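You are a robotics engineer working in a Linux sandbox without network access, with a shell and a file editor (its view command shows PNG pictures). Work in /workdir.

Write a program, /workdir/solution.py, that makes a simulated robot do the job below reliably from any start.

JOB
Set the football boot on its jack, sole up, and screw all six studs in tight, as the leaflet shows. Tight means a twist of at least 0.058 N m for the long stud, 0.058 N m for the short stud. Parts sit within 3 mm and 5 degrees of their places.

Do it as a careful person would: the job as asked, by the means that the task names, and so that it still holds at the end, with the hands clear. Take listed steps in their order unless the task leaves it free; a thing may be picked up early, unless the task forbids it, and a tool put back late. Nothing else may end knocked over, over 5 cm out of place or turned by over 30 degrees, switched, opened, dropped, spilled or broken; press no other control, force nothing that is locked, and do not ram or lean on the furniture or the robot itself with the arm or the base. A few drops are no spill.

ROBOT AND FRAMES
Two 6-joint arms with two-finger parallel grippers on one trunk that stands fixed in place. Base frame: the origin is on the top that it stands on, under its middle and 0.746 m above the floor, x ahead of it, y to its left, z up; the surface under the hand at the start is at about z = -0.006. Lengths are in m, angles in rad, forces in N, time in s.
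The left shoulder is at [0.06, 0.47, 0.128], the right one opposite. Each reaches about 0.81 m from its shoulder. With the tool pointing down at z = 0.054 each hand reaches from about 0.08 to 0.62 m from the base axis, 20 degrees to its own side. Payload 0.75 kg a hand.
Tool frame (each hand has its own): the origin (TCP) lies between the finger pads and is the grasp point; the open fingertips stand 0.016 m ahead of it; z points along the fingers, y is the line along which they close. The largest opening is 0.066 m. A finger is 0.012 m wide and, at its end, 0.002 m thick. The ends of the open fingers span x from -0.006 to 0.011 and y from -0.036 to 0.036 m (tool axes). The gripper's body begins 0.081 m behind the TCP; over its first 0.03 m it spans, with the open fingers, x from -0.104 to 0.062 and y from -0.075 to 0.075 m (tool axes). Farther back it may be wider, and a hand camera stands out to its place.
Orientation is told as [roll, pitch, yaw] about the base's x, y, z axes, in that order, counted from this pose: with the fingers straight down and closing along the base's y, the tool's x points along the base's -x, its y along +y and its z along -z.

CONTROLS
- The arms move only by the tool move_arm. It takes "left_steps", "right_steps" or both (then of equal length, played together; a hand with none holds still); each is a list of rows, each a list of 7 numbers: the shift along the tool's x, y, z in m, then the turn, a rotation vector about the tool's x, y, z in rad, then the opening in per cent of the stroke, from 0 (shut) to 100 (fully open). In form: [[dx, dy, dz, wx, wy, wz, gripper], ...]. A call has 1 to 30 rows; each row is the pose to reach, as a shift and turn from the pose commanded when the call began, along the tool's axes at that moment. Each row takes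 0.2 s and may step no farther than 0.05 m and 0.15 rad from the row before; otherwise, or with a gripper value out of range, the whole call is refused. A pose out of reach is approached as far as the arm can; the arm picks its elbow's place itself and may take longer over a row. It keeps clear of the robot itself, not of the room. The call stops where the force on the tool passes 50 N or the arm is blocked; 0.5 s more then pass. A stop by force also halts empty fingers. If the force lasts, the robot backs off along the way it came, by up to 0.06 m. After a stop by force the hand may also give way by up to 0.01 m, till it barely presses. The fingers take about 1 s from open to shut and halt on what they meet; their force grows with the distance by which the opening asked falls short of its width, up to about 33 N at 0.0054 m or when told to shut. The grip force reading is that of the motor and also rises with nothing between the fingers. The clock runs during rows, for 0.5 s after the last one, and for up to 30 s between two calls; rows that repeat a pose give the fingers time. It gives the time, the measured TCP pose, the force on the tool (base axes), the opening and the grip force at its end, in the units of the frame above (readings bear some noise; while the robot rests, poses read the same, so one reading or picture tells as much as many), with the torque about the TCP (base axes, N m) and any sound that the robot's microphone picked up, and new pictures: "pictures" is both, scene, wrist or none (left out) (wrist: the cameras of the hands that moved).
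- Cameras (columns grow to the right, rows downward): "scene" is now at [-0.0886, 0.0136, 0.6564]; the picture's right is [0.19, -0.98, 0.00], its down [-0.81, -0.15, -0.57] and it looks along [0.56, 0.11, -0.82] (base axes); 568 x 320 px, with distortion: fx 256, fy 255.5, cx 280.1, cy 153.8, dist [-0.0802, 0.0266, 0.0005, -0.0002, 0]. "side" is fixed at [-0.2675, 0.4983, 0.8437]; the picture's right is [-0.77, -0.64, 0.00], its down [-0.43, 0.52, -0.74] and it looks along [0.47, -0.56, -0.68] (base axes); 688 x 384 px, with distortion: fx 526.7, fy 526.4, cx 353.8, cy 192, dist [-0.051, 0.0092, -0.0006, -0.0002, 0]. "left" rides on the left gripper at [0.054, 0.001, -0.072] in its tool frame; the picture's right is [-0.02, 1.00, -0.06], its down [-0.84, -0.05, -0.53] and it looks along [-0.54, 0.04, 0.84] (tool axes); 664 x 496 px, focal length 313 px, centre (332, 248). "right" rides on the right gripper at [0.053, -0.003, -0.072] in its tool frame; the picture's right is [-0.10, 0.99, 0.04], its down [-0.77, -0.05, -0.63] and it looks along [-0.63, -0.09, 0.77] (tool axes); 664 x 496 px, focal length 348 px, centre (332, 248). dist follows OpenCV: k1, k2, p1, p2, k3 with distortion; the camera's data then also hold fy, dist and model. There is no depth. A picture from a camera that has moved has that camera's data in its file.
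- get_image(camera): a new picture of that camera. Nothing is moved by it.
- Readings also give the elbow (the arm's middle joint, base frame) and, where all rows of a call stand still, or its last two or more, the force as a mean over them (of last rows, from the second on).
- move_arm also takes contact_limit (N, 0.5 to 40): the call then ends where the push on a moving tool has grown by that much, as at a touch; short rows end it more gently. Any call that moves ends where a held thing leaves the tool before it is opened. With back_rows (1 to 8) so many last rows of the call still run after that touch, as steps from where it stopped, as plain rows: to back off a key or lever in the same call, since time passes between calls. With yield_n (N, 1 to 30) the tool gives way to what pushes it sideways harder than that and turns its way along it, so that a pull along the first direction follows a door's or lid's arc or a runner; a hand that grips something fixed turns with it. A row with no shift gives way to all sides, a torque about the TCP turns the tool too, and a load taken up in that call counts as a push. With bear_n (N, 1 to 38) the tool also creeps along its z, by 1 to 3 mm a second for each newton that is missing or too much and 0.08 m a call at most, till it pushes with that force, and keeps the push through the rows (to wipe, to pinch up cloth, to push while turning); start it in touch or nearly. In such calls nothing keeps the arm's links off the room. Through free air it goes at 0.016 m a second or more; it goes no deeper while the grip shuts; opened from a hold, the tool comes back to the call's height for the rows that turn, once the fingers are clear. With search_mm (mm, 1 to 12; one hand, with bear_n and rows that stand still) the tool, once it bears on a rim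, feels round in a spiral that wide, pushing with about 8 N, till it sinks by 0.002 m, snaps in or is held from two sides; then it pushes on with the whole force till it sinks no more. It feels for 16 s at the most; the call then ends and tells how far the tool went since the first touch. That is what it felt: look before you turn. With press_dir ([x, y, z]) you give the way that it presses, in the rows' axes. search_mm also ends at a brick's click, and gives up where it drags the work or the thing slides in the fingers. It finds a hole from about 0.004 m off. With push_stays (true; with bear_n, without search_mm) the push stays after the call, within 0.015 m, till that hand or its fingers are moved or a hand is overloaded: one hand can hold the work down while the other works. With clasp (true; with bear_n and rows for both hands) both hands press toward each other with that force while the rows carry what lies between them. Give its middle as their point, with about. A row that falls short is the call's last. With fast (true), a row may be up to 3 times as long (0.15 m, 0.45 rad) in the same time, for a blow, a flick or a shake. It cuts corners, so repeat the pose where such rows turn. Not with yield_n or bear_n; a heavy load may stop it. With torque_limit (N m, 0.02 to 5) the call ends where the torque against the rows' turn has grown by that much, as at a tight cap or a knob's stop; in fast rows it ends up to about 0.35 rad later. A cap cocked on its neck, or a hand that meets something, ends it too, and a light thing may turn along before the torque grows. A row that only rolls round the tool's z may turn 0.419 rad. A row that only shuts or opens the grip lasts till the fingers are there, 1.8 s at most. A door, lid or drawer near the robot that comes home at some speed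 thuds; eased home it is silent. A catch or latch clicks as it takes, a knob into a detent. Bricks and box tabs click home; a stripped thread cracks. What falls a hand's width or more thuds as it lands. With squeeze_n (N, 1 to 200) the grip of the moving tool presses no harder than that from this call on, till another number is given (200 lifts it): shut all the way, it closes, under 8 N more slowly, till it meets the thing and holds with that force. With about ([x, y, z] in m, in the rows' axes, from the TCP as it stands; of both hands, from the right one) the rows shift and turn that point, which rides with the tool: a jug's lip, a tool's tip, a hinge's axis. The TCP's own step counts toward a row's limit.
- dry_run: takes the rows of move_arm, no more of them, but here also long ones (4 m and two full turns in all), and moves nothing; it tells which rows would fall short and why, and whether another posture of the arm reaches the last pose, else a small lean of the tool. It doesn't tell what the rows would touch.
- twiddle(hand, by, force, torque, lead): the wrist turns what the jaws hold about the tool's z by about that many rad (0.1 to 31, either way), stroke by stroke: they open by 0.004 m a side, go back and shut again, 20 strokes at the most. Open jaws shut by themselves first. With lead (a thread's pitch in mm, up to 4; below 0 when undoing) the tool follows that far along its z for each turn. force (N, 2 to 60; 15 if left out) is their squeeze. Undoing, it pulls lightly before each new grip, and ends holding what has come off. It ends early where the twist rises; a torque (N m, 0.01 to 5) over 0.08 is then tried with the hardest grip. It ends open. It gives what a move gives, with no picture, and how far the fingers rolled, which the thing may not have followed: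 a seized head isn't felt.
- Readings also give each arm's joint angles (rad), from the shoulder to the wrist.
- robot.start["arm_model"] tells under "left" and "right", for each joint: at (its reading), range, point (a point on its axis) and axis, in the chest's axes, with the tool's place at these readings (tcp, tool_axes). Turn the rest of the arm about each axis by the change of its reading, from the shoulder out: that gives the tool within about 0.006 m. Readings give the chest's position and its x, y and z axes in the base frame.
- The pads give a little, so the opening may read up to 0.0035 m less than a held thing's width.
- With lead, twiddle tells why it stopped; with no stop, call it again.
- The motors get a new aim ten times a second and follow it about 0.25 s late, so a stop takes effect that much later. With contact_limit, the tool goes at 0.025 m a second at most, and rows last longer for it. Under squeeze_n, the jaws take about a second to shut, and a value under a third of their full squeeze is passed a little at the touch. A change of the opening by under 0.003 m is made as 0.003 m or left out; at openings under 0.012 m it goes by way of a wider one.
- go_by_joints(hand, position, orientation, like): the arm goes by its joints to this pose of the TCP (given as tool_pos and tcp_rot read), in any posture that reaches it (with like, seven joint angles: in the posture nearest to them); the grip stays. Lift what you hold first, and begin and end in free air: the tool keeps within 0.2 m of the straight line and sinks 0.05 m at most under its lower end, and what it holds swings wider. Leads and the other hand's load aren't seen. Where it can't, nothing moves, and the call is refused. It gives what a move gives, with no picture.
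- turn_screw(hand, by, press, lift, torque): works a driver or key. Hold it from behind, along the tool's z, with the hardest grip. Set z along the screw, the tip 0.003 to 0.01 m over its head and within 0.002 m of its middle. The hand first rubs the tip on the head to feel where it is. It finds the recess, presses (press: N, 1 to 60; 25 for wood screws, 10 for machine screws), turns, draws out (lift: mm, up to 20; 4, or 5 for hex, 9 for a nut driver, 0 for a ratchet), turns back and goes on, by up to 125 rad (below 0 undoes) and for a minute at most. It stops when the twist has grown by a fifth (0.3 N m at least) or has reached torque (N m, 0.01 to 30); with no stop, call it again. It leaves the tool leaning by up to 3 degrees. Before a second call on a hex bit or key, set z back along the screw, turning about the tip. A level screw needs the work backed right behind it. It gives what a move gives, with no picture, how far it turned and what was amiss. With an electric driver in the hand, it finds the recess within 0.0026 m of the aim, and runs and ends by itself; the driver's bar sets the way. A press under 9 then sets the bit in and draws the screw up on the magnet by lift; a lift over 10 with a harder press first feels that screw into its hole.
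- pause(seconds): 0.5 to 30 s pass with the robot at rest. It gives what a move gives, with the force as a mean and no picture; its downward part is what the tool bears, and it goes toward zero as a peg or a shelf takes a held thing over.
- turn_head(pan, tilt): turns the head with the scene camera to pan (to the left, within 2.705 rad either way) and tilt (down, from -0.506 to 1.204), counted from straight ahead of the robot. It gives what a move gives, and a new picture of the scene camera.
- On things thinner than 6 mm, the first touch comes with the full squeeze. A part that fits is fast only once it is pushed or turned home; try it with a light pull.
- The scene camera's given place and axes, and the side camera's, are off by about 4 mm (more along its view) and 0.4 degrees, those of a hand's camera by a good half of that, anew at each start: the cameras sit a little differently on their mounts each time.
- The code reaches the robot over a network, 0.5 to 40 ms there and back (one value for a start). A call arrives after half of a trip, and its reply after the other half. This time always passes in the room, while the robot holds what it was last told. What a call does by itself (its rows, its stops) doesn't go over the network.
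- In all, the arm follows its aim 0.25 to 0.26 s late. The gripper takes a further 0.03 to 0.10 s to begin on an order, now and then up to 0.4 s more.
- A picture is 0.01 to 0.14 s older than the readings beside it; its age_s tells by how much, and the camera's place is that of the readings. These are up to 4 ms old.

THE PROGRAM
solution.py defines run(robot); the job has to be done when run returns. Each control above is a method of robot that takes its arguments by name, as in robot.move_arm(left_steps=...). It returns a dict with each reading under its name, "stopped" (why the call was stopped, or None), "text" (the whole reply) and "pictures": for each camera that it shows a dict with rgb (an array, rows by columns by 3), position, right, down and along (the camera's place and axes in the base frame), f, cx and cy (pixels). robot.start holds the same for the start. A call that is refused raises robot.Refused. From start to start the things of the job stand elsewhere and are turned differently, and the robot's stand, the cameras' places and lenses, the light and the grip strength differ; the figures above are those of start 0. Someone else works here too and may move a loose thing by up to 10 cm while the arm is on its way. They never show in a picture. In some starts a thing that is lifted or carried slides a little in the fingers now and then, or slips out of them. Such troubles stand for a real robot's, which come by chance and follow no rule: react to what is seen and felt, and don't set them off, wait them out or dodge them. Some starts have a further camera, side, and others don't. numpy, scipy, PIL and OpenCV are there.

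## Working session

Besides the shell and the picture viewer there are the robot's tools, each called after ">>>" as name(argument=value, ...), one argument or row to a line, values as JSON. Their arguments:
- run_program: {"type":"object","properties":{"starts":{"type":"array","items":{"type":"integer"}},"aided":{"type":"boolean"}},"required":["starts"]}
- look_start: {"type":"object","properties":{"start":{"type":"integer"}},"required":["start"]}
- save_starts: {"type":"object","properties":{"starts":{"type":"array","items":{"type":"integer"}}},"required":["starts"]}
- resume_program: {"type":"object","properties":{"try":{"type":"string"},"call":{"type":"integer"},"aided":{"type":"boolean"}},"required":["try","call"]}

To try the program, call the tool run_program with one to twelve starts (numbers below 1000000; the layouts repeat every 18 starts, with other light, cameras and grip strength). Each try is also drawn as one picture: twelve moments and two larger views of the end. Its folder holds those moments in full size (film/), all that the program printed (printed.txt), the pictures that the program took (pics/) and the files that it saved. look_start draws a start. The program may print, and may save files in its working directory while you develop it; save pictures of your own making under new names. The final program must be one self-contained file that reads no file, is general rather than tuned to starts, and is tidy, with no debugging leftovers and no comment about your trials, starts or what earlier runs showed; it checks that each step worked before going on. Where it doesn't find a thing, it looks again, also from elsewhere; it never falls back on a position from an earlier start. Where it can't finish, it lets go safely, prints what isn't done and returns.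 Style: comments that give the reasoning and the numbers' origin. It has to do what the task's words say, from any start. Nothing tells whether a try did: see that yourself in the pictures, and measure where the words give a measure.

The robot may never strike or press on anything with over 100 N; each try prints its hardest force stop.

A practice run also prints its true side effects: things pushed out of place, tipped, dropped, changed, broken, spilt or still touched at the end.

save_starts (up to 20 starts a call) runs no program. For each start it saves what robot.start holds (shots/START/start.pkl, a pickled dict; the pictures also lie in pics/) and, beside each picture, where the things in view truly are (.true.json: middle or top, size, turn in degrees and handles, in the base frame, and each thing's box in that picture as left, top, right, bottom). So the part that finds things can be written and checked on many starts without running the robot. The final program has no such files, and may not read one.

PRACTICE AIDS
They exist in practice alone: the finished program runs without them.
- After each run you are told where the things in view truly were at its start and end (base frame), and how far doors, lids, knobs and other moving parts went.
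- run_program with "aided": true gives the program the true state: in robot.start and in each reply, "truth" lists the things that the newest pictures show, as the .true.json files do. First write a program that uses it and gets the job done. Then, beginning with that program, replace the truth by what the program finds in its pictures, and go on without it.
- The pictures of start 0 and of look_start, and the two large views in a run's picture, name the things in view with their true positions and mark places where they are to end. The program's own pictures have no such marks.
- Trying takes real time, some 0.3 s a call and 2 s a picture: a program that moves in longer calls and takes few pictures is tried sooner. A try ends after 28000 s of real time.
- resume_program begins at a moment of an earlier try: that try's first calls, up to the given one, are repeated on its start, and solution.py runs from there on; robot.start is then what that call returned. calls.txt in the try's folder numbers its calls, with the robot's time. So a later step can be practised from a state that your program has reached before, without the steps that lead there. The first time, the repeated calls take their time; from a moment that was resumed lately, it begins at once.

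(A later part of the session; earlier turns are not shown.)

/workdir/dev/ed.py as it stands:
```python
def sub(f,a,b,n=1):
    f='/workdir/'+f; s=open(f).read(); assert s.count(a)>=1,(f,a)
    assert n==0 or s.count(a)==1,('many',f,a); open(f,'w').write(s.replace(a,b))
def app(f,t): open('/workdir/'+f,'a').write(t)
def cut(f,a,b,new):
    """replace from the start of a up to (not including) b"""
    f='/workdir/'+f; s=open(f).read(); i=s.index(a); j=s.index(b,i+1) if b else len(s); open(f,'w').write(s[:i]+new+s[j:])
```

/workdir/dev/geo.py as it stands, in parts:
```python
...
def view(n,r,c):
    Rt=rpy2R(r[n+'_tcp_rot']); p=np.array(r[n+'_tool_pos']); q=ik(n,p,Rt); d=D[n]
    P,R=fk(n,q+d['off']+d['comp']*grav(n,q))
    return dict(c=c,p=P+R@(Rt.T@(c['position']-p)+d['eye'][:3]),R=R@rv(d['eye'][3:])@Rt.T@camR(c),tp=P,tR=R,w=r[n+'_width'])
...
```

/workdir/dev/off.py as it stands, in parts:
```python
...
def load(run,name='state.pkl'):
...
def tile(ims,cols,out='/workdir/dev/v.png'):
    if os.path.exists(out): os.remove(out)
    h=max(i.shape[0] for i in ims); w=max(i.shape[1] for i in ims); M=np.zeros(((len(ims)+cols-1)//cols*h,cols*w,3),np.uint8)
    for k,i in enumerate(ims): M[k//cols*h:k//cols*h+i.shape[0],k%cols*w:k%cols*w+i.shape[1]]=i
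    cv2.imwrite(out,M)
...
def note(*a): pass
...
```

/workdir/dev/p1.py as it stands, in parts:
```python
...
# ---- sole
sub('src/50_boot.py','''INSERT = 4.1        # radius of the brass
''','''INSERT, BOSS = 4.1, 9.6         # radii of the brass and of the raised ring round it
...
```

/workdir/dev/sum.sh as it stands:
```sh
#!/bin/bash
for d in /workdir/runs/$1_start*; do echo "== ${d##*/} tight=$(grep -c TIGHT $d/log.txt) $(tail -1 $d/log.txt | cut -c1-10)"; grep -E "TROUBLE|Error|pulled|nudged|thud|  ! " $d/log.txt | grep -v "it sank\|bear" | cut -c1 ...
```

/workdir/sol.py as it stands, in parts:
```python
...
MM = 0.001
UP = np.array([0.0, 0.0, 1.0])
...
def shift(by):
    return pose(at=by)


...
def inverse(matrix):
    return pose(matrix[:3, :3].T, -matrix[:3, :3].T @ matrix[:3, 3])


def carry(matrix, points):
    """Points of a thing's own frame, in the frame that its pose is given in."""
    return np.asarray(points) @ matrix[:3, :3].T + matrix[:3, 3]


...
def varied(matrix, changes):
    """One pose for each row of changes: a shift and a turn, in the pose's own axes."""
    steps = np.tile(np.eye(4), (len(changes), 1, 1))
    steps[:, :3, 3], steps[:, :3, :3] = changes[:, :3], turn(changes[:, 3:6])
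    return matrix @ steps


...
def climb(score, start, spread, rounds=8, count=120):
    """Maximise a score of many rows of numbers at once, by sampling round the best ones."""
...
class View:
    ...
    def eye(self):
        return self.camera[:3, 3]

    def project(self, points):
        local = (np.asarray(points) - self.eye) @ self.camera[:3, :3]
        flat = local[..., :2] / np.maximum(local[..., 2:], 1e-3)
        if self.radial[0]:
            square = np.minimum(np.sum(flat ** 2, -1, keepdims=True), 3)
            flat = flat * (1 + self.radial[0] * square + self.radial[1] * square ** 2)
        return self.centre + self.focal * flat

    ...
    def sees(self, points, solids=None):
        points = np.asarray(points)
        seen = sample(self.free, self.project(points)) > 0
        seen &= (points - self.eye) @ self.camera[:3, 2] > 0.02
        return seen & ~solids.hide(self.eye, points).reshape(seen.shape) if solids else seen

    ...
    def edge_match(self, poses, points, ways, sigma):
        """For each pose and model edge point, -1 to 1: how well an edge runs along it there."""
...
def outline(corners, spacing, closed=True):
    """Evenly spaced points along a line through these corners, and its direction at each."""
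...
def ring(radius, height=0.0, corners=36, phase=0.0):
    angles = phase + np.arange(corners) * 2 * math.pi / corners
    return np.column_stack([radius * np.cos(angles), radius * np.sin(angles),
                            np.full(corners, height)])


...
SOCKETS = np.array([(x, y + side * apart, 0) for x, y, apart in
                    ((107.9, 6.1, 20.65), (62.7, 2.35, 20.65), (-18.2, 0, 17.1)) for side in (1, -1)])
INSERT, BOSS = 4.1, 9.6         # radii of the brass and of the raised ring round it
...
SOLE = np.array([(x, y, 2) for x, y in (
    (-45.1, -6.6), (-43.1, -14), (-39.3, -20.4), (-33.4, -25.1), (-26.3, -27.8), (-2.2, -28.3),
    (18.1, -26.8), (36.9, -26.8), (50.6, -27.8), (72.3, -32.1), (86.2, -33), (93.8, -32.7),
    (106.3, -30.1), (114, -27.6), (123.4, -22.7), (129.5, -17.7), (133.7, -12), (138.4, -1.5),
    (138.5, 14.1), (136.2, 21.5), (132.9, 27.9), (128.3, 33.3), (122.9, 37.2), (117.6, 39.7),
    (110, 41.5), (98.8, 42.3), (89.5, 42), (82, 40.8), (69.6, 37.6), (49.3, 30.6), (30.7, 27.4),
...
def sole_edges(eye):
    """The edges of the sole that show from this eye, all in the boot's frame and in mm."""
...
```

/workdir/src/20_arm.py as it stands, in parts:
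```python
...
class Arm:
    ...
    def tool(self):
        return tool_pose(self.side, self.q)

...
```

>>> run_program(
  starts=[10,11,12,13,14,15,16,17,6,7,8,29],
  aided=true,
)

```text
start 10: the program ran to its end; ended at 2080 s after 1065 calls; force stops 0; side effects: none; picture: runs/027_start10/film.png
truly, at the start (base frame, m): football boot middle [0.219, 0.256, 0.033], turned -104.0 degrees; long stud middle [0.378, -0.231, 0.001], turned 82.0 degrees; long stud middle [0.285, -0.225, 0.001], turned 105.0 degrees; short stud middle [0.405, 0.096, 0.001], turned -136.0 degrees; short stud middle [0.398, -0.054, 0.001], turned -13.0 degrees; short stud middle [0.281, 0.056, 0.01], turned -9.0 degrees; short stud middle [0.207, -0.093, 0.001], turned -161.0 degrees; leaflet middle [0.581, 0.027, 0.126], turned -90.0 degrees
truly, at the end (base frame, m): football boot middle [0.282, 0.037, 0.064], turned -91.0 degrees; long stud middle [0.304, 0.1, 0.11], turned -76.0 degrees; long stud middle [0.27, 0.101, 0.11], turned -176.0 degrees; short stud middle [0.264, 0.021, 0.108], turned -8.0 degrees; short stud middle [0.305, 0.021, 0.108], turned 102.0 degrees; short stud middle [0.301, -0.024, 0.108], turned -7.0 degrees; short stud middle [0.26, -0.024, 0.107], turned -127.0 degrees
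Done: the boot sits on its jack and all six studs are tight.

start 11: the program ran to its end; ended at 1589 s after 1015 calls; force stops 0; side effects: none; picture: runs/027_start11/film.png
truly, at the start (base frame, m): football boot middle [0.359, 0.169, 0.03], turned 176.0 degrees; long stud middle [0.336, -0.126, -0.001], turned 157.0 degrees; long stud middle [0.253, -0.013, 0.008], turned 175.0 degrees; short stud middle [0.357, -0.234, -0.001], turned 121.0 degrees; short stud middle [0.155, 0.024, -0.001], turned 52.0 degrees; short stud middle [0.247, -0.091, 0.008], turned -151.0 degrees; short stud middle [0.106, -0.209, -0.001], turned -177.0 degrees; leaflet middle [0.522, -0.101, 0.124], turned -100.0 degrees
truly, at the end (base frame, m): football boot middle [0.254, -0.022, 0.06], turned -99.0 degrees; long stud middle [0.284, 0.036, 0.105], turned -46.0 degrees; long stud middle [0.252, 0.041, 0.105], turned -156.0 degrees; short stud middle [0.273, -0.04, 0.102], turned -102.0 degrees; short stud middle [0.224, -0.076, 0.102], turned -61.0 degrees; short stud middle [0.234, -0.034, 0.102], turned -62.0 degrees; short stud middle [0.263, -0.082, 0.102], turned -72.0 degrees
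Done: the boot sits on its jack and all six studs are tight.

start 12: the program ran to its end; ended at 1350 s after 904 calls; force stops 0; side effects: none; picture: runs/027_start12/film.png
truly, at the start (base frame, m): football boot middle [0.208, 0.14, 0.034], turned -138.0 degrees; long stud middle [0.213, -0.08, 0.002], turned 7.0 degrees; long stud middle [0.369, -0.038, 0.002], turned 11.0 degrees; short stud middle [0.281, -0.045, 0.011], turned -5.0 degrees; short stud middle [0.27, 0.007, 0.011], turned 104.0 degrees; short stud middle [0.38, -0.176, 0.002], turned -93.0 degrees; short stud middle [0.188, -0.14, 0.002], turned -96.0 degrees; leaflet middle [0.529, 0.082, 0.127], turned -71.0 degrees
truly, at the end (base frame, m): football boot middle [0.264, -0.015, 0.064], turned -82.0 degrees; long stud middle [0.276, 0.05, 0.109], turned 158.0 degrees; long stud middle [0.243, 0.046, 0.109], turned 130.0 degrees; short stud middle [0.288, -0.027, 0.107], turned 81.0 degrees; short stud middle [0.25, -0.076, 0.107], turned 129.0 degrees; short stud middle [0.29, -0.071, 0.107], turned -103.0 degrees; short stud middle [0.248, -0.032, 0.107], turned -180.0 degrees
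Done: the boot sits on its jack and all six studs are tight.

start 13: the program ran to its end; ended at 1323 s after 891 calls; force stops 0; side effects: none; picture: runs/027_start13/film.png
truly, at the start (base frame, m): football boot middle [0.363, 0.158, 0.034], turned -167.0 degrees; long stud middle [0.28, 0.068, 0.002], turned -93.0 degrees; long stud middle [0.175, 0.052, 0.002], turned -126.0 degrees; short stud middle [0.333, -0.101, 0.002], turned 142.0 degrees; short stud middle [0.117, -0.195, 0.002], turned -161.0 degrees; short stud middle [0.396, -0.045, 0.002], turned -58.0 degrees; short stud middle [0.388, 0.037, 0.002], turned -30.0 degrees; leaflet middle [0.537, -0.117, 0.128], turned -99.0 degrees
truly, at the end (base frame, m): football boot middle [0.254, -0.033, 0.065], turned -106.0 degrees; long stud middle [0.292, 0.022, 0.11], turned 17.0 degrees; long stud middle [0.259, 0.031, 0.11], turned 164.0 degrees; short stud middle [0.272, -0.054, 0.108], turned 117.0 degrees; short stud middle [0.256, -0.095, 0.107], turned 130.0 degrees; short stud middle [0.218, -0.084, 0.107], turned 143.0 degrees; short stud middle [0.233, -0.043, 0.108], turned 152.0 degrees
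Done: the boot sits on its jack and all six studs are tight.

start 14: the program ran to its end; ended at 1531 s after 932 calls; force stops 0; side effects: none; picture: runs/027_start14/film.png
truly, at the start (base frame, m): football boot middle [0.236, 0.244, 0.035], turned 175.0 degrees; long stud middle [0.315, -0.022, 0.003], turned 5.0 degrees; long stud middle [0.193, -0.117, 0.003], turned 5.0 degrees; short stud middle [0.254, -0.109, 0.003], turned -33.0 degrees; short stud middle [0.373, -0.169, 0.003], turned -127.0 degrees; short stud middle [0.172, -0.019, 0.003], turned -60.0 degrees; short stud middle [0.281, 0.115, 0.003], turned -128.0 degrees; leaflet middle [0.524, -0.055, 0.128], turned -95.0 degrees
truly, at the end (base frame, m): football boot middle [0.239, -0.001, 0.066], turned -97.0 degrees; long stud middle [0.241, -0.013, 0.112], turned -156.0 degrees; long stud middle [0.268, 0.061, 0.113], turned 150.0 degrees; short stud middle [0.259, -0.019, 0.11], turned -119.0 degrees; short stud middle [0.251, -0.063, 0.11], turned -106.0 degrees; short stud middle [0.219, -0.014, 0.11], turned -31.0 degrees; short stud middle [0.21, -0.058, 0.11], turned -121.0 degrees
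Not done, because the fingers have no hold on the standing stud: the boot is on its jack, and 1 studs are not tight.

start 15: the program ran to its end; ended at 1421 s after 909 calls; force stops 0; side effects: none; picture: runs/027_start15/film.png
truly, at the start (base frame, m): football boot middle [0.155, 0.234, 0.038], turned -175.0 degrees; long stud middle [0.184, -0.168, 0.006], turned -51.0 degrees; long stud middle [0.414, -0.069, 0.006], turned 37.0 degrees; short stud middle [0.228, -0.29, 0.006], turned 100.0 degrees; short stud middle [0.269, 0.0, 0.016], turned -180.0 degrees; short stud middle [0.336, 0.09, 0.006], turned -157.0 degrees; short stud middle [0.221, -0.112, 0.006], turned 48.0 degrees; leaflet middle [0.532, 0.055, 0.131], turned -84.0 degrees
truly, at the end (base frame, m): football boot middle [0.247, 0.025, 0.069], turned -83.0 degrees; long stud middle [0.226, 0.086, 0.115], turned 80.0 degrees; long stud middle [0.26, 0.091, 0.115], turned 57.0 degrees; short stud middle [0.271, 0.012, 0.113], turned 8.0 degrees; short stud middle [0.274, -0.033, 0.112], turned -54.0 degrees; short stud middle [0.231, 0.007, 0.113], turned -60.0 degrees; short stud middle [0.233, -0.038, 0.112], turned -178.0 degrees
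Done: the boot sits on its jack and all six studs are tight.

start 16: the program ran to its end; ended at 1196 s after 803 calls; force stops 0; side effects: none; picture: runs/027_start16/film.png
truly, at the start (base frame, m): football boot middle [0.265, 0.266, 0.036], turned -132.0 degrees; long stud middle [0.223, 0.044, 0.005], turned -34.0 degrees; long stud middle [0.171, -0.087, 0.005], turned 53.0 degrees; short stud middle [0.434, -0.138, 0.005], turned -119.0 degrees; short stud middle [0.276, 0.085, 0.014], turned 164.0 degrees; short stud middle [0.421, 0.127, 0.005], turned -69.0 degrees; short stud middle [0.33, -0.224, 0.005], turned 38.0 degrees; leaflet middle [0.605, 0.098, 0.13], turned -87.0 degrees
truly, at the end (base frame, m): football boot middle [0.291, 0.079, 0.066], turned -88.0 degrees; long stud middle [0.309, 0.142, 0.111], turned -33.0 degrees; long stud middle [0.276, 0.14, 0.111], turned 179.0 degrees; short stud middle [0.312, 0.021, 0.109], turned -155.0 degrees; short stud middle [0.314, 0.064, 0.109], turned -3.0 degrees; short stud middle [0.274, 0.063, 0.109], turned 162.0 degrees; short stud middle [0.272, 0.019, 0.109], turned 157.0 degrees
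Done: the boot sits on its jack and all six studs are tight.

start 17: the program ran to its end; ended at 1352 s after 879 calls; force stops 0; side effects: none; picture: runs/027_start17/film.png
truly, at the start (base frame, m): football boot middle [0.173, 0.209, 0.033], turned -134.0 degrees; long stud middle [0.094, -0.102, 0.001], turned 89.0 degrees; long stud middle [0.127, -0.245, 0.001], turned -179.0 degrees; short stud middle [0.372, 0.034, 0.001], turned 112.0 degrees; short stud middle [0.091, -0.159, 0.001], turned -101.0 degrees; short stud middle [0.163, 0.009, 0.001], turned 109.0 degrees; short stud middle [0.161, -0.268, 0.001], turned -127.0 degrees
truly, at the end (base frame, m): football boot middle [0.242, 0.016, 0.064], turned -99.0 degrees; long stud middle [0.273, 0.075, 0.11], turned -32.0 degrees; long stud middle [0.24, 0.081, 0.11], turned 12.0 degrees; short stud middle [0.251, -0.047, 0.107], turned -41.0 degrees; short stud middle [0.211, -0.041, 0.107], turned -6.0 degrees; short stud middle [0.221, 0.003, 0.108], turned -152.0 degrees; short stud middle [0.262, -0.004, 0.108], turned 101.0 degrees
Done: the boot sits on its jack and all six studs are tight.

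start 6: the program ran to its end; ended at 1251 s after 868 calls; force stops 0; side effects: none; picture: runs/027_start6/film.png
truly, at the start (base frame, m): football boot middle [0.233, 0.288, 0.029], turned -157.0 degrees; long stud middle [0.306, -0.076, -0.002], turned -85.0 degrees; long stud middle [0.189, 0.12, -0.002], turned 96.0 degrees; short stud middle [0.417, -0.075, -0.002], turned 46.0 degrees; short stud middle [0.151, -0.025, -0.002], turned 93.0 degrees; short stud middle [0.315, 0.14, -0.001], turned 175.0 degrees; short stud middle [0.291, 0.024, 0.007], turned 60.0 degrees; leaflet middle [0.576, -0.009, 0.124], turned -94.0 degrees
truly, at the end (base frame, m): football boot middle [0.274, 0.044, 0.058], turned -97.0 degrees; long stud middle [0.269, 0.106, 0.102], turned 14.0 degrees; long stud middle [0.301, 0.102, 0.102], turned 159.0 degrees; short stud middle [0.294, 0.027, 0.1], turned 175.0 degrees; short stud middle [0.247, -0.01, 0.1], turned 145.0 degrees; short stud middle [0.285, -0.015, 0.1], turned 6.0 degrees; short stud middle [0.255, 0.032, 0.1], turned 175.0 degrees
Done: the boot sits on its jack and all six studs are tight.

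start 7: the program ran to its end; ended at 1376 s after 895 calls; force stops 0; side effects: none; picture: runs/027_start7/film.png
truly, at the start (base frame, m): football boot middle [0.287, 0.248, 0.032], turned -110.0 degrees; long stud middle [0.265, -0.012, 0.001], turned -67.0 degrees; long stud middle [0.237, 0.04, 0.001], turned 105.0 degrees; short stud middle [0.224, -0.047, 0.001], turned -122.0 degrees; short stud middle [0.47, -0.179, 0.001], turned 62.0 degrees; short stud middle [0.286, 0.102, 0.01], turned 49.0 degrees; short stud middle [0.483, -0.114, 0.001], turned -61.0 degrees; leaflet middle [0.612, 0.174, 0.126], turned -80.0 degrees
truly, at the end (base frame, m): football boot middle [0.318, 0.058, 0.061], turned -83.0 degrees; long stud middle [0.299, 0.117, 0.105], turned -29.0 degrees; long stud middle [0.331, 0.121, 0.105], turned -152.0 degrees; short stud middle [0.302, 0.041, 0.103], turned -52.0 degrees; short stud middle [0.341, 0.046, 0.103], turned 93.0 degrees; short stud middle [0.304, -0.001, 0.102], turned 79.0 degrees; short stud middle [0.342, 0.003, 0.103], turned 69.0 degrees
Done: the boot sits on its jack and all six studs are tight.

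start 8: the program ran to its end; ended at 2023 s after 1102 calls; force stops 1, the hardest at 50 N; side effects: none; picture: runs/027_start8/film.png
truly, at the start (base frame, m): football boot middle [0.276, 0.222, 0.037], turned -154.0 degrees; long stud middle [0.194, -0.173, 0.005], turned 167.0 degrees; long stud middle [0.287, -0.052, 0.015], turned -51.0 degrees; short stud middle [0.308, -0.163, 0.005], turned 40.0 degrees; short stud middle [0.368, -0.079, 0.005], turned 149.0 degrees; short stud middle [0.229, 0.08, 0.005], turned 148.0 degrees; short stud middle [0.291, -0.323, 0.005], turned 81.0 degrees; leaflet middle [0.532, -0.184, 0.131], turned -98.0 degrees
truly, at the end (base frame, m): football boot middle [0.29, -0.025, 0.066], turned -98.0 degrees; long stud middle [0.319, 0.033, 0.111], turned -91.0 degrees; long stud middle [0.286, 0.037, 0.111], turned 151.0 degrees; short stud middle [0.3, -0.086, 0.108], turned 124.0 degrees; short stud middle [0.271, -0.038, 0.109], turned 122.0 degrees; short stud middle [0.31, -0.043, 0.109], turned 13.0 degrees; short stud middle [0.261, -0.08, 0.108], turned 122.0 degrees; leaflet middle [0.532, -0.184, 0.131], turned -98.0 degrees
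Done: the boot sits on its jack and all six studs are tight.

start 29: the program ran to its end; ended at 1629 s after 973 calls; force stops 1, the hardest at 62 N; side effects: none; picture: runs/027_start29/film.png
truly, at the start (base frame, m): football boot middle [0.359, 0.169, 0.03], turned 176.0 degrees; long stud middle [0.336, -0.126, -0.001], turned 157.0 degrees; long stud middle [0.253, -0.013, 0.008], turned 175.0 degrees; short stud middle [0.357, -0.234, -0.001], turned 121.0 degrees; short stud middle [0.155, 0.024, -0.001], turned 52.0 degrees; short stud middle [0.247, -0.091, 0.008], turned -151.0 degrees; short stud middle [0.106, -0.209, -0.001], turned -177.0 degrees; leaflet middle [0.522, -0.101, 0.124], turned -100.0 degrees
truly, at the end (base frame, m): football boot middle [0.254, -0.022, 0.06], turned -99.0 degrees; long stud middle [0.284, 0.036, 0.105], turned 76.0 degrees; long stud middle [0.251, 0.041, 0.105], turned 160.0 degrees; short stud middle [0.273, -0.04, 0.102], turned -74.0 degrees; short stud middle [0.234, -0.034, 0.102], turned -60.0 degrees; short stud middle [0.263, -0.082, 0.102], turned 82.0 degrees; short stud middle [0.224, -0.076, 0.102], turned 87.0 degrees
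Done: the boot sits on its jack and all six studs are tight.
```

```bash
cd /workdir; dev/sum.sh 027 140 8
```

```text
== 027_start10 tight=6 1064 2088 
  90  196    ! move_arm ['stopped in row 8 (left hand): the held thing left the tool; the commanded pose is now the measured one'] ('left', 
  90  196 TROUBLE the left arm was stopped in row 8 (left hand): the held thing left the tool; the commanded pose is now the measured one
 126  294    ! move_arm ['the right tool went since the first touch: [0.004, 0.0051, 0.0001]']
 135  325    ! move_arm ['the right tool went since the first touch: [-0.0002, -0.0011, -0.0005]']
 142  354    ! move_arm ['the right tool went since the first touch: [0.0007, 0.0015, 0.0001]']
 150  381    ! move_arm ['the right tool went since the first touch: [0.0041, -0.0035, -0.0009]']
 158  408    ! move_arm ['the right tool went since the first touch: [0.002, 0.0033, 0.0004]']
 164  436    ! move_arm ['the right tool went since the first touch: [0.0003, 0.0058, 0.0007]']
== 027_start11 tight=6 1014 1548 
  62  185 nudged right [38.  0.  0.] [-2.84  0.45 -0.54] [-0.23  0.4  -0.89] est y-151 t89 | truth ('short', [0.277, -0.09, 0.008], 169.0, 9
 158  397    ! move_arm ['the right tool went since the first touch: [0.0017, -0.0003, -0.0012]']
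 445  760 pulled 4.483 [0.82 0.68 4.06]
 779 1201 pulled 1.611 [ 0.29 -0.36  1.19]
 799 1226    ! move_arm ['heard: thud'] ('left', [0.2551, 0.0431, 0.1173], [1.154, 0.415, 0.0, 1.361, -0.028, 1.365, 2.576])
 802 1229 TROUBLE the fingers have no hold on the standing stud
 806 1233 TROUBLE the long stud does not stand in its socket
 854 1324 TROUBLE no long stud lies within reach
== 027_start12 tight=6  903 1364 
 153  362    ! move_arm ['the right tool went since the first touch: [-0.0002, -0.001, -0.0004]']
 719 1105 pulled 5.320 [ 0.48 -0.37  5.25]
 731 1126 pulled 4.915 [0.38 0.69 4.78]
 746 1148 pulled 4.144 [ 0.09 -0.4   3.8 ]
 759 1169 pulled 5.759 [0.31 2.16 5.34]
 775 1192 pulled 4.666 [-0.21  0.19  4.77]
 777 1196 TROUBLE the thread does not catch the long stud
== 027_start13 tight=6  890 1314 
 145  356    ! move_arm ['the right tool went since the first touch: [-0.0005, 0.0007, 0.0]']
 537  860 TROUBLE a short stud had to be laid elsewhere first
== 027_start14 tight=5  931 1492 
 136  313    ! move_arm ['stopped in row 7 (left hand): the held thing left the tool; the commanded pose is now the measured one'] ('left', 
 136  313 TROUBLE the left arm was stopped in row 7 (left hand): the held thing left the tool; the commanded pose is now the measured one
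 173  418    ! move_arm ['the right tool went since the first touch: [0.0001, -0.0038, -0.0042]']
 189  470    ! move_arm ['the right tool went since the first touch: [0.0058, 0.0037, -0.0019]']
 196  500    ! move_arm ['the right tool went since the first touch: [0.0008, 0.0004, -0.001]']
 205  533    ! move_arm ['the right tool went since the first touch: [0.0048, -0.003, -0.0008]']
 213  566    ! move_arm ['the right tool went since the first touch: [-0.0015, 0.0048, 0.0001]']
 214  568 TROUBLE the boot does not go onto the pin
== 027_start15 tight=6  908 1380 
  64  150 TROUBLE the fingers did not close on the short stud
 140  276 nudged right [-38.   0.   0.] [12.3  -2.11  2.72] [ 0.02  0.11 -0.99] est y44 t89 | truth ('short', [0.21, -0.115, 0.006], -47.0, 
 155  298 TROUBLE the fingers did not close on the short stud
 227  466    ! move_arm ['the right tool went since the first touch: [0.0007, 0.0042, 0.0003]']
 723 1124 pulled 0.913 [-0.9  -0.05  0.42]
== 027_start16 tight=6  802 1186 
 382  625 pulled 7.089 [0.57 1.12 6.88]
== 027_start17 tight=6  878 1326 
 151  331    ! move_arm ['the right tool went since the first touch: [-0.0007, -0.0007, -0.0004]']
 547  863 pulled 7.377 [0.05 2.05 6.74]
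== 027_start29 tight=6  972 1504 
 103  227 nudged right [37.42 -6.6   0.  ] [-1.47  0.93  0.46] [-0.23  0.64 -0.73] est y-150 t89 | truth ('short', [0.28, -0.094, 0.008], 15
 105  229    ! move_arm ['stopped in row 6 (right hand): the force on the tool passed its limit at 62 N (the readings are from after the'] (
 105  229 TROUBLE the right arm was stopped in row 6 (right hand): the force on the tool passed its limit at 62 N (the readings are from aft
 179  429    ! move_arm ['the right tool went since the first touch: [0.0014, 0.0016, 0.0004]']
 543  895 TROUBLE no short stud lies within reach
 580  969 TROUBLE no short stud lies within reach
 622 1062 TROUBLE no short stud lies within reach
 658 1114 TROUBLE a short stud had to be laid elsewhere first
== 027_start6 tight=6  867 1227 
  82  175 nudged left [29.11 24.43  0.  ] [-1.61 -1.47 -0.61] [ 0.  0. -1.] est y-5 t48 | truth ('short', [0.338, 0.141, -0.002], -8.0, 90)
 677  965 pulled 4.518 [-0.74  1.85  3.64]
== 027_start7 tight=6  894 1329 
 543  857 TROUBLE a short stud had to be laid elsewhere first
== 027_start8 tight=6 1101 1914 
 106  255    ! move_arm ['stopped in row 7 (right hand): the force on the tool passed its limit at 50 N (the readings are from after the'] (
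 106  255 TROUBLE the right arm was stopped in row 7 (right hand): the force on the tool passed its limit at 50 N (the readings are from aft
 172  360 TROUBLE the fingers did not close on the short stud
 204  403 TROUBLE the fingers did not close on the short stud
 234  445 nudged right [38.  0.  0.] [-31.93   5.1   -2.1 ] [ 0.04  0.05 -1.  ] est y42 t89 | truth ('short', [0.323, -0.166, 0.005], 40.0, 
 280  551    ! move_arm ['the right tool went since the first touch: [0.0016, -0.0059, -0.004]']
 287  577    ! move_arm ['the right tool went since the first touch: [0.0017, -0.0002, 0.0003]']
 296  606    ! move_arm ['the right tool went since the first touch: [0.0002, 0.0053, 0.0006]']
```

```bash
cd /workdir && cat > dev/l.sh <<'E'
#!/bin/bash
# l.sh run from to [width]
awk -v a=$2 -v b=$3 '$1>=a && $1<=b' /workdir/runs/$1/log.txt | sed 's/^ *\([0-9]*\) *[0-9]* /\1 /; s/ \+/ /g; s/ sag.*//; s/! move_arm//; s/the right tool went since the first touch/went/' | grep -v " step \| regrip " | cut -c1-${4:-150}
E
chmod +x dev/l.sh; dev/l.sh 027_start10 75 300 130 | head -70
```

```text
82 inspect 25 short 1.445 [419.56 90.59 -0.53] est y89 t89 | truth ('short', [0.417, 0.089, 0.001], 90.0, 90) 0.490
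82 checkpoint 82 cleared
84 boot 0.872 0.007
86 boot close 0.838 0.000
90  ['stopped in row 8 (left hand): the held thing left the tool; the commanded pose is now the measured one'] ('left', [0.2247, 0
90 TROUBLE the left arm was stopped in row 8 (left hand): the held thing left the tool; the commanded pose is now the measured one
94 seated 28 0.048 [-0.9 1.55 -4.59] [ 0. 0. -0.]
98 boot 0.902 0.004
100 boot close 0.832 0.002
109 passing [-6.53 1.78 1.49] [ 0. 0.1 -0.01]
111 nearer 0.632 [-0.81 -0.28 -0.21]
118 held False False
121 held [-2.15 -0.52 5.9 ] [-0.01 0.05 0. ]
126  ['went: [0.004, 0.0051, 0.0001]']
126 searched [-11.66 -6.04 -18.43]
128 held False False
135  ['went: [-0.0002, -0.0011, -0.0005]']
135 searched [ 0.62 -2.23 -16.57]
137 held False False
142  ['went: [0.0007, 0.0015, 0.0001]']
142 searched [ -3.73 1.37 -17.21]
144 held False False
150  ['went: [0.0041, -0.0035, -0.0009]']
150 searched [ -0.66 -2.59 -16.21]
152 held False False
158  ['went: [0.002, 0.0033, 0.0004]']
158 searched [ -9.84 -5.01 -17.6 ]
160 held False False
164  ['went: [0.0003, 0.0058, 0.0007]']
164 searched [ -9.21 -6.56 -17.47]
165 TROUBLE the boot does not go onto the pin
167 held False False
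169 held False False
173  ['went: [-0.0002, -0.0077, -0.0018]']
173 searched [ 4.16 0.28 -14.81]
175 held False False
182  ['went: [-0.0003, 0.001, 0.0]']
182 searched [ 1.01 1.43 -15.42]
184 held False False
191  ['went: [0.0022, 0.0052, 0.0007]']
191 searched [ -9.43 0.47 -17.41]
193 held False False
196  ['went: [0.0055, 0.0026, 0.0003]']
196 searched [-10.88 -5.79 -17.02]
198 held False False
204  ['went: [0.0032, 0.0067, 0.0009]']
204 searched [-11.78 -6.31 -16.68]
206 held False False
212  ['went: [0.006, 0.0029, 0.0006]']
212 searched [ -7.61 -11.9 -16.89]
213 TROUBLE the boot does not go onto the pin
215 held False False
217 held False False
220  ['went: [-0.0022, 0.0007, -0.0006]']
220 searched [ -3.73 -0.04 -15.61]
222 held False False
226  ['went: [-0.0028, 0.0039, 0.0004]']
226 searched [ -2.93 0.77 -15.36]
228 held False False
235  ['went: [-0.0007, 0.0063, 0.0008]']
235 searched [ -8.14 3.81 -16.14]
237 held False False
242  ['went: [0.0005, 0.001, -0.0001]']
242 searched [ -8.7 -1.31 -15.95]
244 held False False
249  ['went: [0.0041, 0.0046, 0.0007]']
249 searched [-12.35 -9.32 -16.85]
251 held False False
257  ['went: [0.0011, -0.0047, -0.0012]']
257 searched [ 1.43 -7.68 -13.9 ]
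```

```bash
cd /workdir && for d in runs/027_start*; do echo ${d##*_} $(grep " held " $d/log.txt | grep -v "!\|TROUBLE" | head -4 | cut -c16-60 | sed 's/ \+/ /g; s/False False/F/' | paste -s -d'|') "searches" $(grep -c searched $d/log.txt); done; cat > dev/t30.py <<'E'
from off import *
ims=[]
for run in sys.argv[1:]:
    w,V,S=load(run)
    hv=[v for v in V if v.note and v.note[0][0]=='held']
    for v in hv[:3]:
        b=v.tool@v.held; mm=w.bench.mm
        im=v.rgb[...,::-1].copy()
        for u in v.project(carry(b,np.vstack([outline(SOLE,3)[0]]+[s+ring(INSERT,0,12) for s in SOCKETS])*mm)): cv2.circle(im,(int(u[0]),int(u[1])),1,(255,0,255),-1)
        cv2.putText(im,'%s %d'%(run,v.no),(2,20),0,0.7,(0,255,255)); ims.append(cv2.resize(im,None,fx=.6,fy=.6,interpolation=cv2.INTER_AREA))
tile(ims,3)
E
cd dev && python3 t30.py 027_start10 027_start14 027_start8
```

```text
start10 F|[-2.15 -0.52 5.9 ] [-0.01 0.05 0. ]|F|F searches 38
start11 F|F searches 1
start12 [ 0.55 -0.8 -0.88] [-0. 0. -0.]|[-0.34 0.85 -1.39] [ 0.05 -0. -0. ] searches 1
start13 [ 0.25 -0.13 -0.48] [0. 0. 0.01]|F searches 1
start14 [ 0.2 0.44 -0.59] [-0. 0.01 -0. ]|[ 0.93 0.43 -2.96] [ 0.05 -0.02 0.01]|F|F searches 8
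start15 F|F|F searches 2
start16 F|F searches 1
start17 [ 0.94 -0.89 -0.41] [-0.02 -0. -0.01]|F searches 1
start29 F|F searches 1
start6 [ 0.15 0.19 -0.46] [-0.02 0. -0.01]|[ 5.36 -0.43 -2.12] [ 0.02 -0.21 0. ] searches 1
start7 [ 0.42 -0.76 -0.03] [-0. -0. 0.01]|F searches 1
start8 F|F|F|F searches 20
```

View /workdir/dev/v.png

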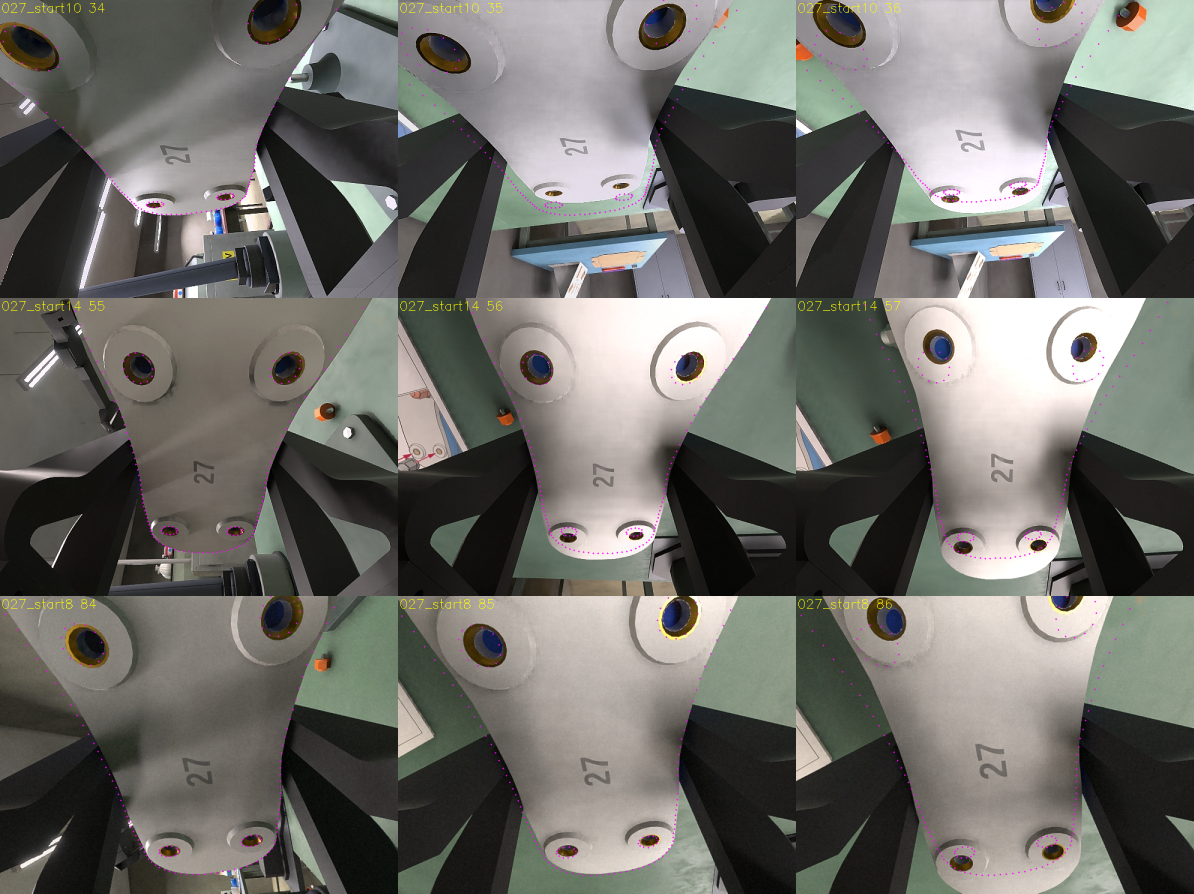

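```bash
cd /workdir && cat > dev/t31.py <<'E'
from off import *
import time,glob
def fit_sole(view, boot, mm, pivot):
    points, ways = sole_edges(carry(inverse(boot), view.eye) / mm)
    held = inverse(pivot) @ boot
    edges = carry(held, points * mm), ways @ held[:3, :3].T
    spread = np.array([2*MM, 0.7*MM, 2*MM, 0.035, 0.05, 0.035])
    def follow(best):
        for sigma, share in ((5, 1), (2.5, 0.4), (1.2, 0.15)):
            best, fit = climb(lambda rows: view.edge_match(varied(pivot, rows), *edges, sigma).mean(1), best, share * spread, 10, 150)
        return best, fit
    res=[follow(np.eye(6)[4]*a) for a in np.linspace(-.3,.3,9)]
    best,fit=max(res,key=lambda r:r[1])
    b=varied(pivot,best[None])[0]@held
    return b, fit/max(.05,view.sees(carry(b,points*mm)).mean()),best,[r[1] for r in res]
ims=[]
for run in sys.argv[2:]:
    w,V,S=load(run)
    hv=[v for v in V if v.note and v.note[0][0]=='held']; held=hv[0].held
    for v in hv[:int(sys.argv[1])]:
        mm=w.bench.mm; t=time.time()
        b,fit,best,fs=fit_sole(v,v.tool@held,mm,v.tool@shift(0.008*UP)); held=inverse(v.tool)@b
        print(run[9:],v.no,'%.2f'%fit,best[:3]*1e3,best[3:],np.sort(fs)[::-1][:4],'%.1f'%(time.time()-t))
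        im=v.rgb[...,::-1].copy()
        for u in v.project(carry(b,sole_edges(carry(inverse(b), v.eye) / mm)[0]*mm)):
            if np.abs(u).max()<2000: cv2.circle(im,(int(u[0]),int(u[1])),1,(255,0,255),-1)
        cv2.putText(im,'%s %d'%(run,v.no),(2,20),0,0.7,(0,255,255)); ims.append(cv2.resize(im,None,fx=.45,fy=.45,interpolation=cv2.INTER_AREA))
tile(ims[:16],4)
E
cd dev && python3 t31.py 4 027_start10 027_start14 027_start8 027_start6 027_start11
```

```text
10 34 0.65 [-0.03 -0.22 -0.41] [ 0. -0.  0.] [0.31 0.31 0.31 0.31] 1.8
10 35 0.70 [ 0.31 -0.19  6.03] [-0.    0.04  0.  ] [0.37 0.37 0.36 0.14] 1.8
10 36 0.69 [-0.07  0.07 -0.5 ] [-0.01 -0.12 -0.01] [0.33 0.33 0.33 0.33] 1.8
10 37 0.71 [-0.06 -0.12  0.37] [ 0.   -0.03 -0.  ] [0.33 0.33 0.33 0.33] 1.8
14 55 0.67 [-0.06  0.33 -0.48] [ 0.01  0.01 -0.  ] [0.38 0.38 0.38 0.38] 1.8
14 56 0.71 [ 0.28 -0.61 -2.35] [ 0.03 -0.03  0.  ] [0.4 0.4 0.4 0.4] 1.9
14 57 0.70 [-0.49  0.35 -1.65] [ 0.01 -0.17  0.  ] [0.39 0.39 0.39 0.39] 1.9
14 58 0.71 [ 0.05  0.2  -0.35] [-0.01  0.13  0.  ] [0.4 0.4 0.4 0.4] 1.8
8 84 0.68 [-0.96  0.43  0.78] [ 0. -0.  0.] [0.36 0.36 0.36 0.36] 1.9
8 85 0.74 [ 0.99  0.31 -0.07] [-0.01 -0.   -0.  ] [0.38 0.38 0.38 0.38] 1.9
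8 86 0.76 [-0.16 -0.2  -1.26] [-0.   -0.19  0.  ] [0.33 0.33 0.33 0.33] 1.9
8 87 0.76 [ 0.03  0.42 -0.11] [-0.    0.05 -0.  ] [0.36 0.36 0.36 0.36] 1.9
6 30 0.67 [-0.25 -0.03 -0.29] [-0.  0. -0.] [0.37 0.37 0.37 0.37] 1.8
6 31 0.68 [-0.27 -0.33  0.59] [-0.   -0.22  0.  ] [0.39 0.39 0.39 0.39] 1.8
11 38 0.66 [-0.49 -0.35 -0.6 ] [-0. -0. -0.] [0.33 0.33 0.33 0.33] 1.8
11 39 0.73 [0.72 0.4  0.09] [-0. -0. -0.] [0.35 0.35 0.35 0.35] 1.8
```

View /workdir/dev/v.png

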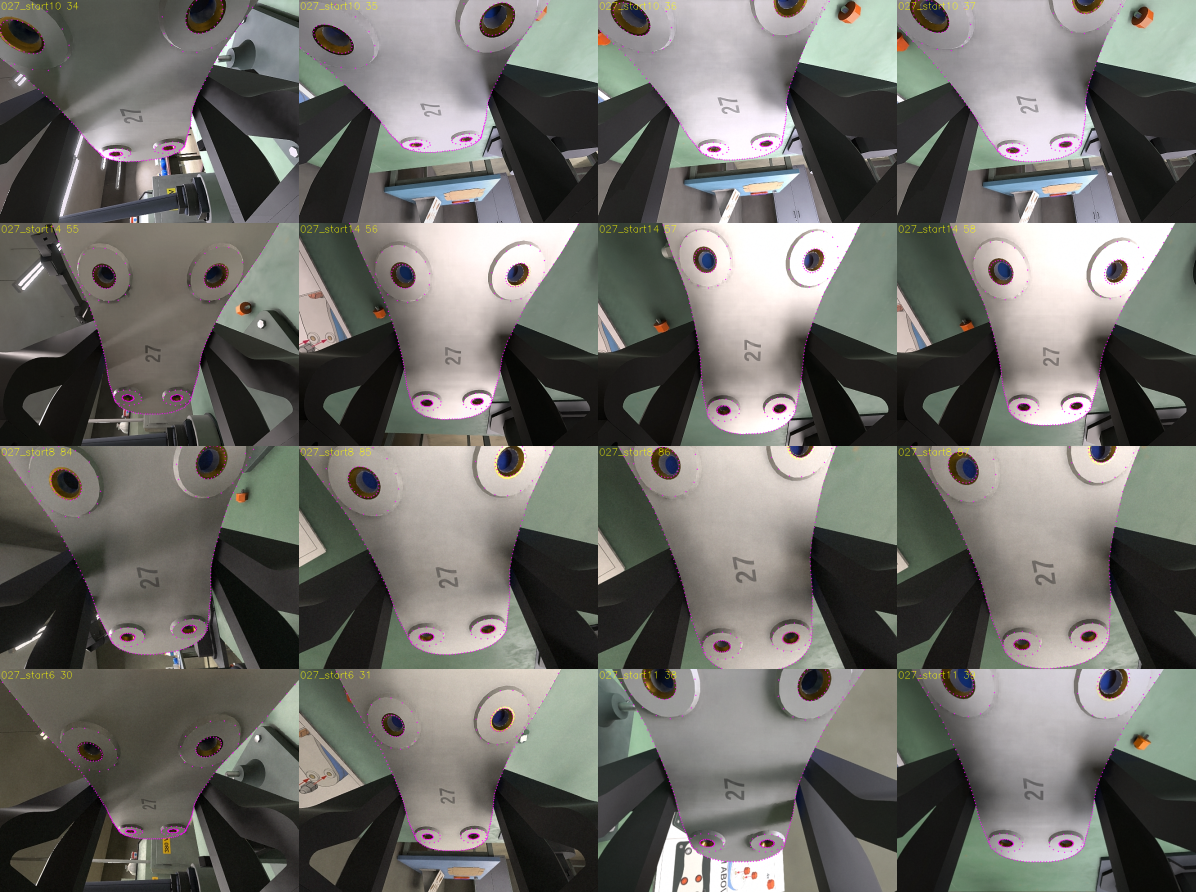

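```bash
cd /workdir && cat > /tmp/e.py <<'E'
import sys; sys.path.insert(0,'/workdir/dev')
from ed import *
app('src/50_boot.py','''def fit_held_sole(view, held, mm):
    """The pose in the tool frame of a boot that may have slid or pivoted there, and its fit."""
    pads = shift(0.008 * UP)
    points, ways = sole_edges(carry(inverse(view.tool @ held), view.eye) / mm)
    edges = carry(inverse(pads) @ held, points * mm), ways @ held[:3, :3].T
    spread = np.array([2 * MM, 0.7 * MM, 2 * MM, 0.035, 0.05, 0.035])

    def close_in(best):
        for sigma, share in ((5, 1), (2.5, 0.4), (1.2, 0.15)):
            best, fit = climb(lambda rows: view.edge_match(varied(view.tool @ pads, rows), *edges,
                                                           sigma).mean(1), best, share * spread, 10, 150)
        return best, fit

    best, fit = max((close_in(pivot * np.eye(6)[4]) for pivot in np.linspace(-0.4, 0.4, 11)),
                    key=lambda result: result[1])
    return varied(pads, best[None])[0] @ inverse(pads) @ held, fit


''')
E
python3 /tmp/e.py; for d in runs/027_start*; do echo ${d##*_} $(grep -B1 "searched" $d/log.txt | tail -2 | sed 's/.*first touch: //; s/.*searched//; s/, .stopped.*//' | paste -s) '|' $(grep "seated" $d/log.txt | awk '$5>0.3' | sed 's/.*seated [0-9]*//' | paste -s -d'|'); done | sed 's/ \+/ /g'
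```

```text
start10 [0.0013, 0.0006, -0.0155]' [ 0.45 -0.58 -1.3 ] | 0.718 [ 0.69 -0.93 -0.07] [ 0. 0. -0.]| 0.772 [-0.15 0.07 0.22] [0. 0. 0.03]
start11 [0.0017, -0.0003, -0.0012]'] [-3.46 -2.28 0.64] | 0.683 [-1.2 -1.36 0.7 ] [0. 0. 0.01]| 0.733 [-0.32 -0.38 -0.23] [0. 0. 0.03]
start12 [-0.0002, -0.001, -0.0004]'] [-2.01 0.47 -1.88] | 0.695 [ 0.16 -0.35 -0.39] [ 0. 0. -0.01]| 0.793 [ 0.23 -0.24 -0.21] [0. 0. 0.02]
start13 [-0.0005, 0.0007, 0.0]'] [-2.93 -1.46 0.17] | 0.697 [-1.1 -0.16 1. ] [0. 0. 0.03]| 0.786 [ 1.45 0.05 -0.39] [0. 0. 0.03]
start14 [0.0018, 0.005, -0.0128]' [-2.08 -3.89 2.57] | 0.723 [-0.04 -2.92 0.15] [-0.02 0.01 0.02]
start15 [-0.0026, 0.0032, -0.0148]' [-2.71 -0.38 -3.01] | 0.691 [ 0.04 -0.63 -0.12] [0. 0. 0.02]| 0.753 [-0.12 -0.53 -0.33] [0. 0. 0.02]
start16 [0.0006, -0.002, -0.0148]' [-1.08 -1.28 -3.27] | 0.726 [-0.06 -0.71 -0.17] [ 0.01 -0. 0.01]| 0.719 [ 0.71 -1.28 -0.31] [0. 0. 0.03]
start17 [-0.0007, -0.0007, -0.0004]'] [-2.54 0.25 -0.76] | 0.707 [-0.48 -0.92 0.8 ] [0. 0. 0.]| 0.778 [-0.27 0.55 0.57] [0. 0. 0.03]
start29 [0.0014, 0.0016, 0.0004]'] [-3.15 -1.47 -0.7 ] | 0.707 [-1.39 -1.43 -0.38] [0. 0. 0.]| 0.709 [-0.06 -0.28 -0.29] [0. 0. 0.03]| 0.734 [-0.12 -0.23 -0.41] [0. 0. 0.03]
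start6 [0.0004, 0.0009, -0.0133]' [ 0.48 -0.69 -0.15] | 0.701 [-0.17 0.71 0.06] [ 0. 0. -0.01]| 0.753 [0.11 0.48 0.2 ] [0. 0. 0.03]
start7 [-0.0003, -0.0015, -0.0165]' [-2.7 -2.17 -2.3 ] | 0.711 [-0.12 -0.53 -0.69] [ 0. -0. -0.]| 0.788 [-0.57 0.17 -1.25] [0. 0. 0.02]
start8 [-0.0009, -0.0016, -0.0068]' [ 2.94 0.76 -3.94] | 0.733 [1.07 0.19 0.51] [ 0. 0. -0.]| 0.790 [0.22 0.19 0.88] [0. 0. 0.02]
```

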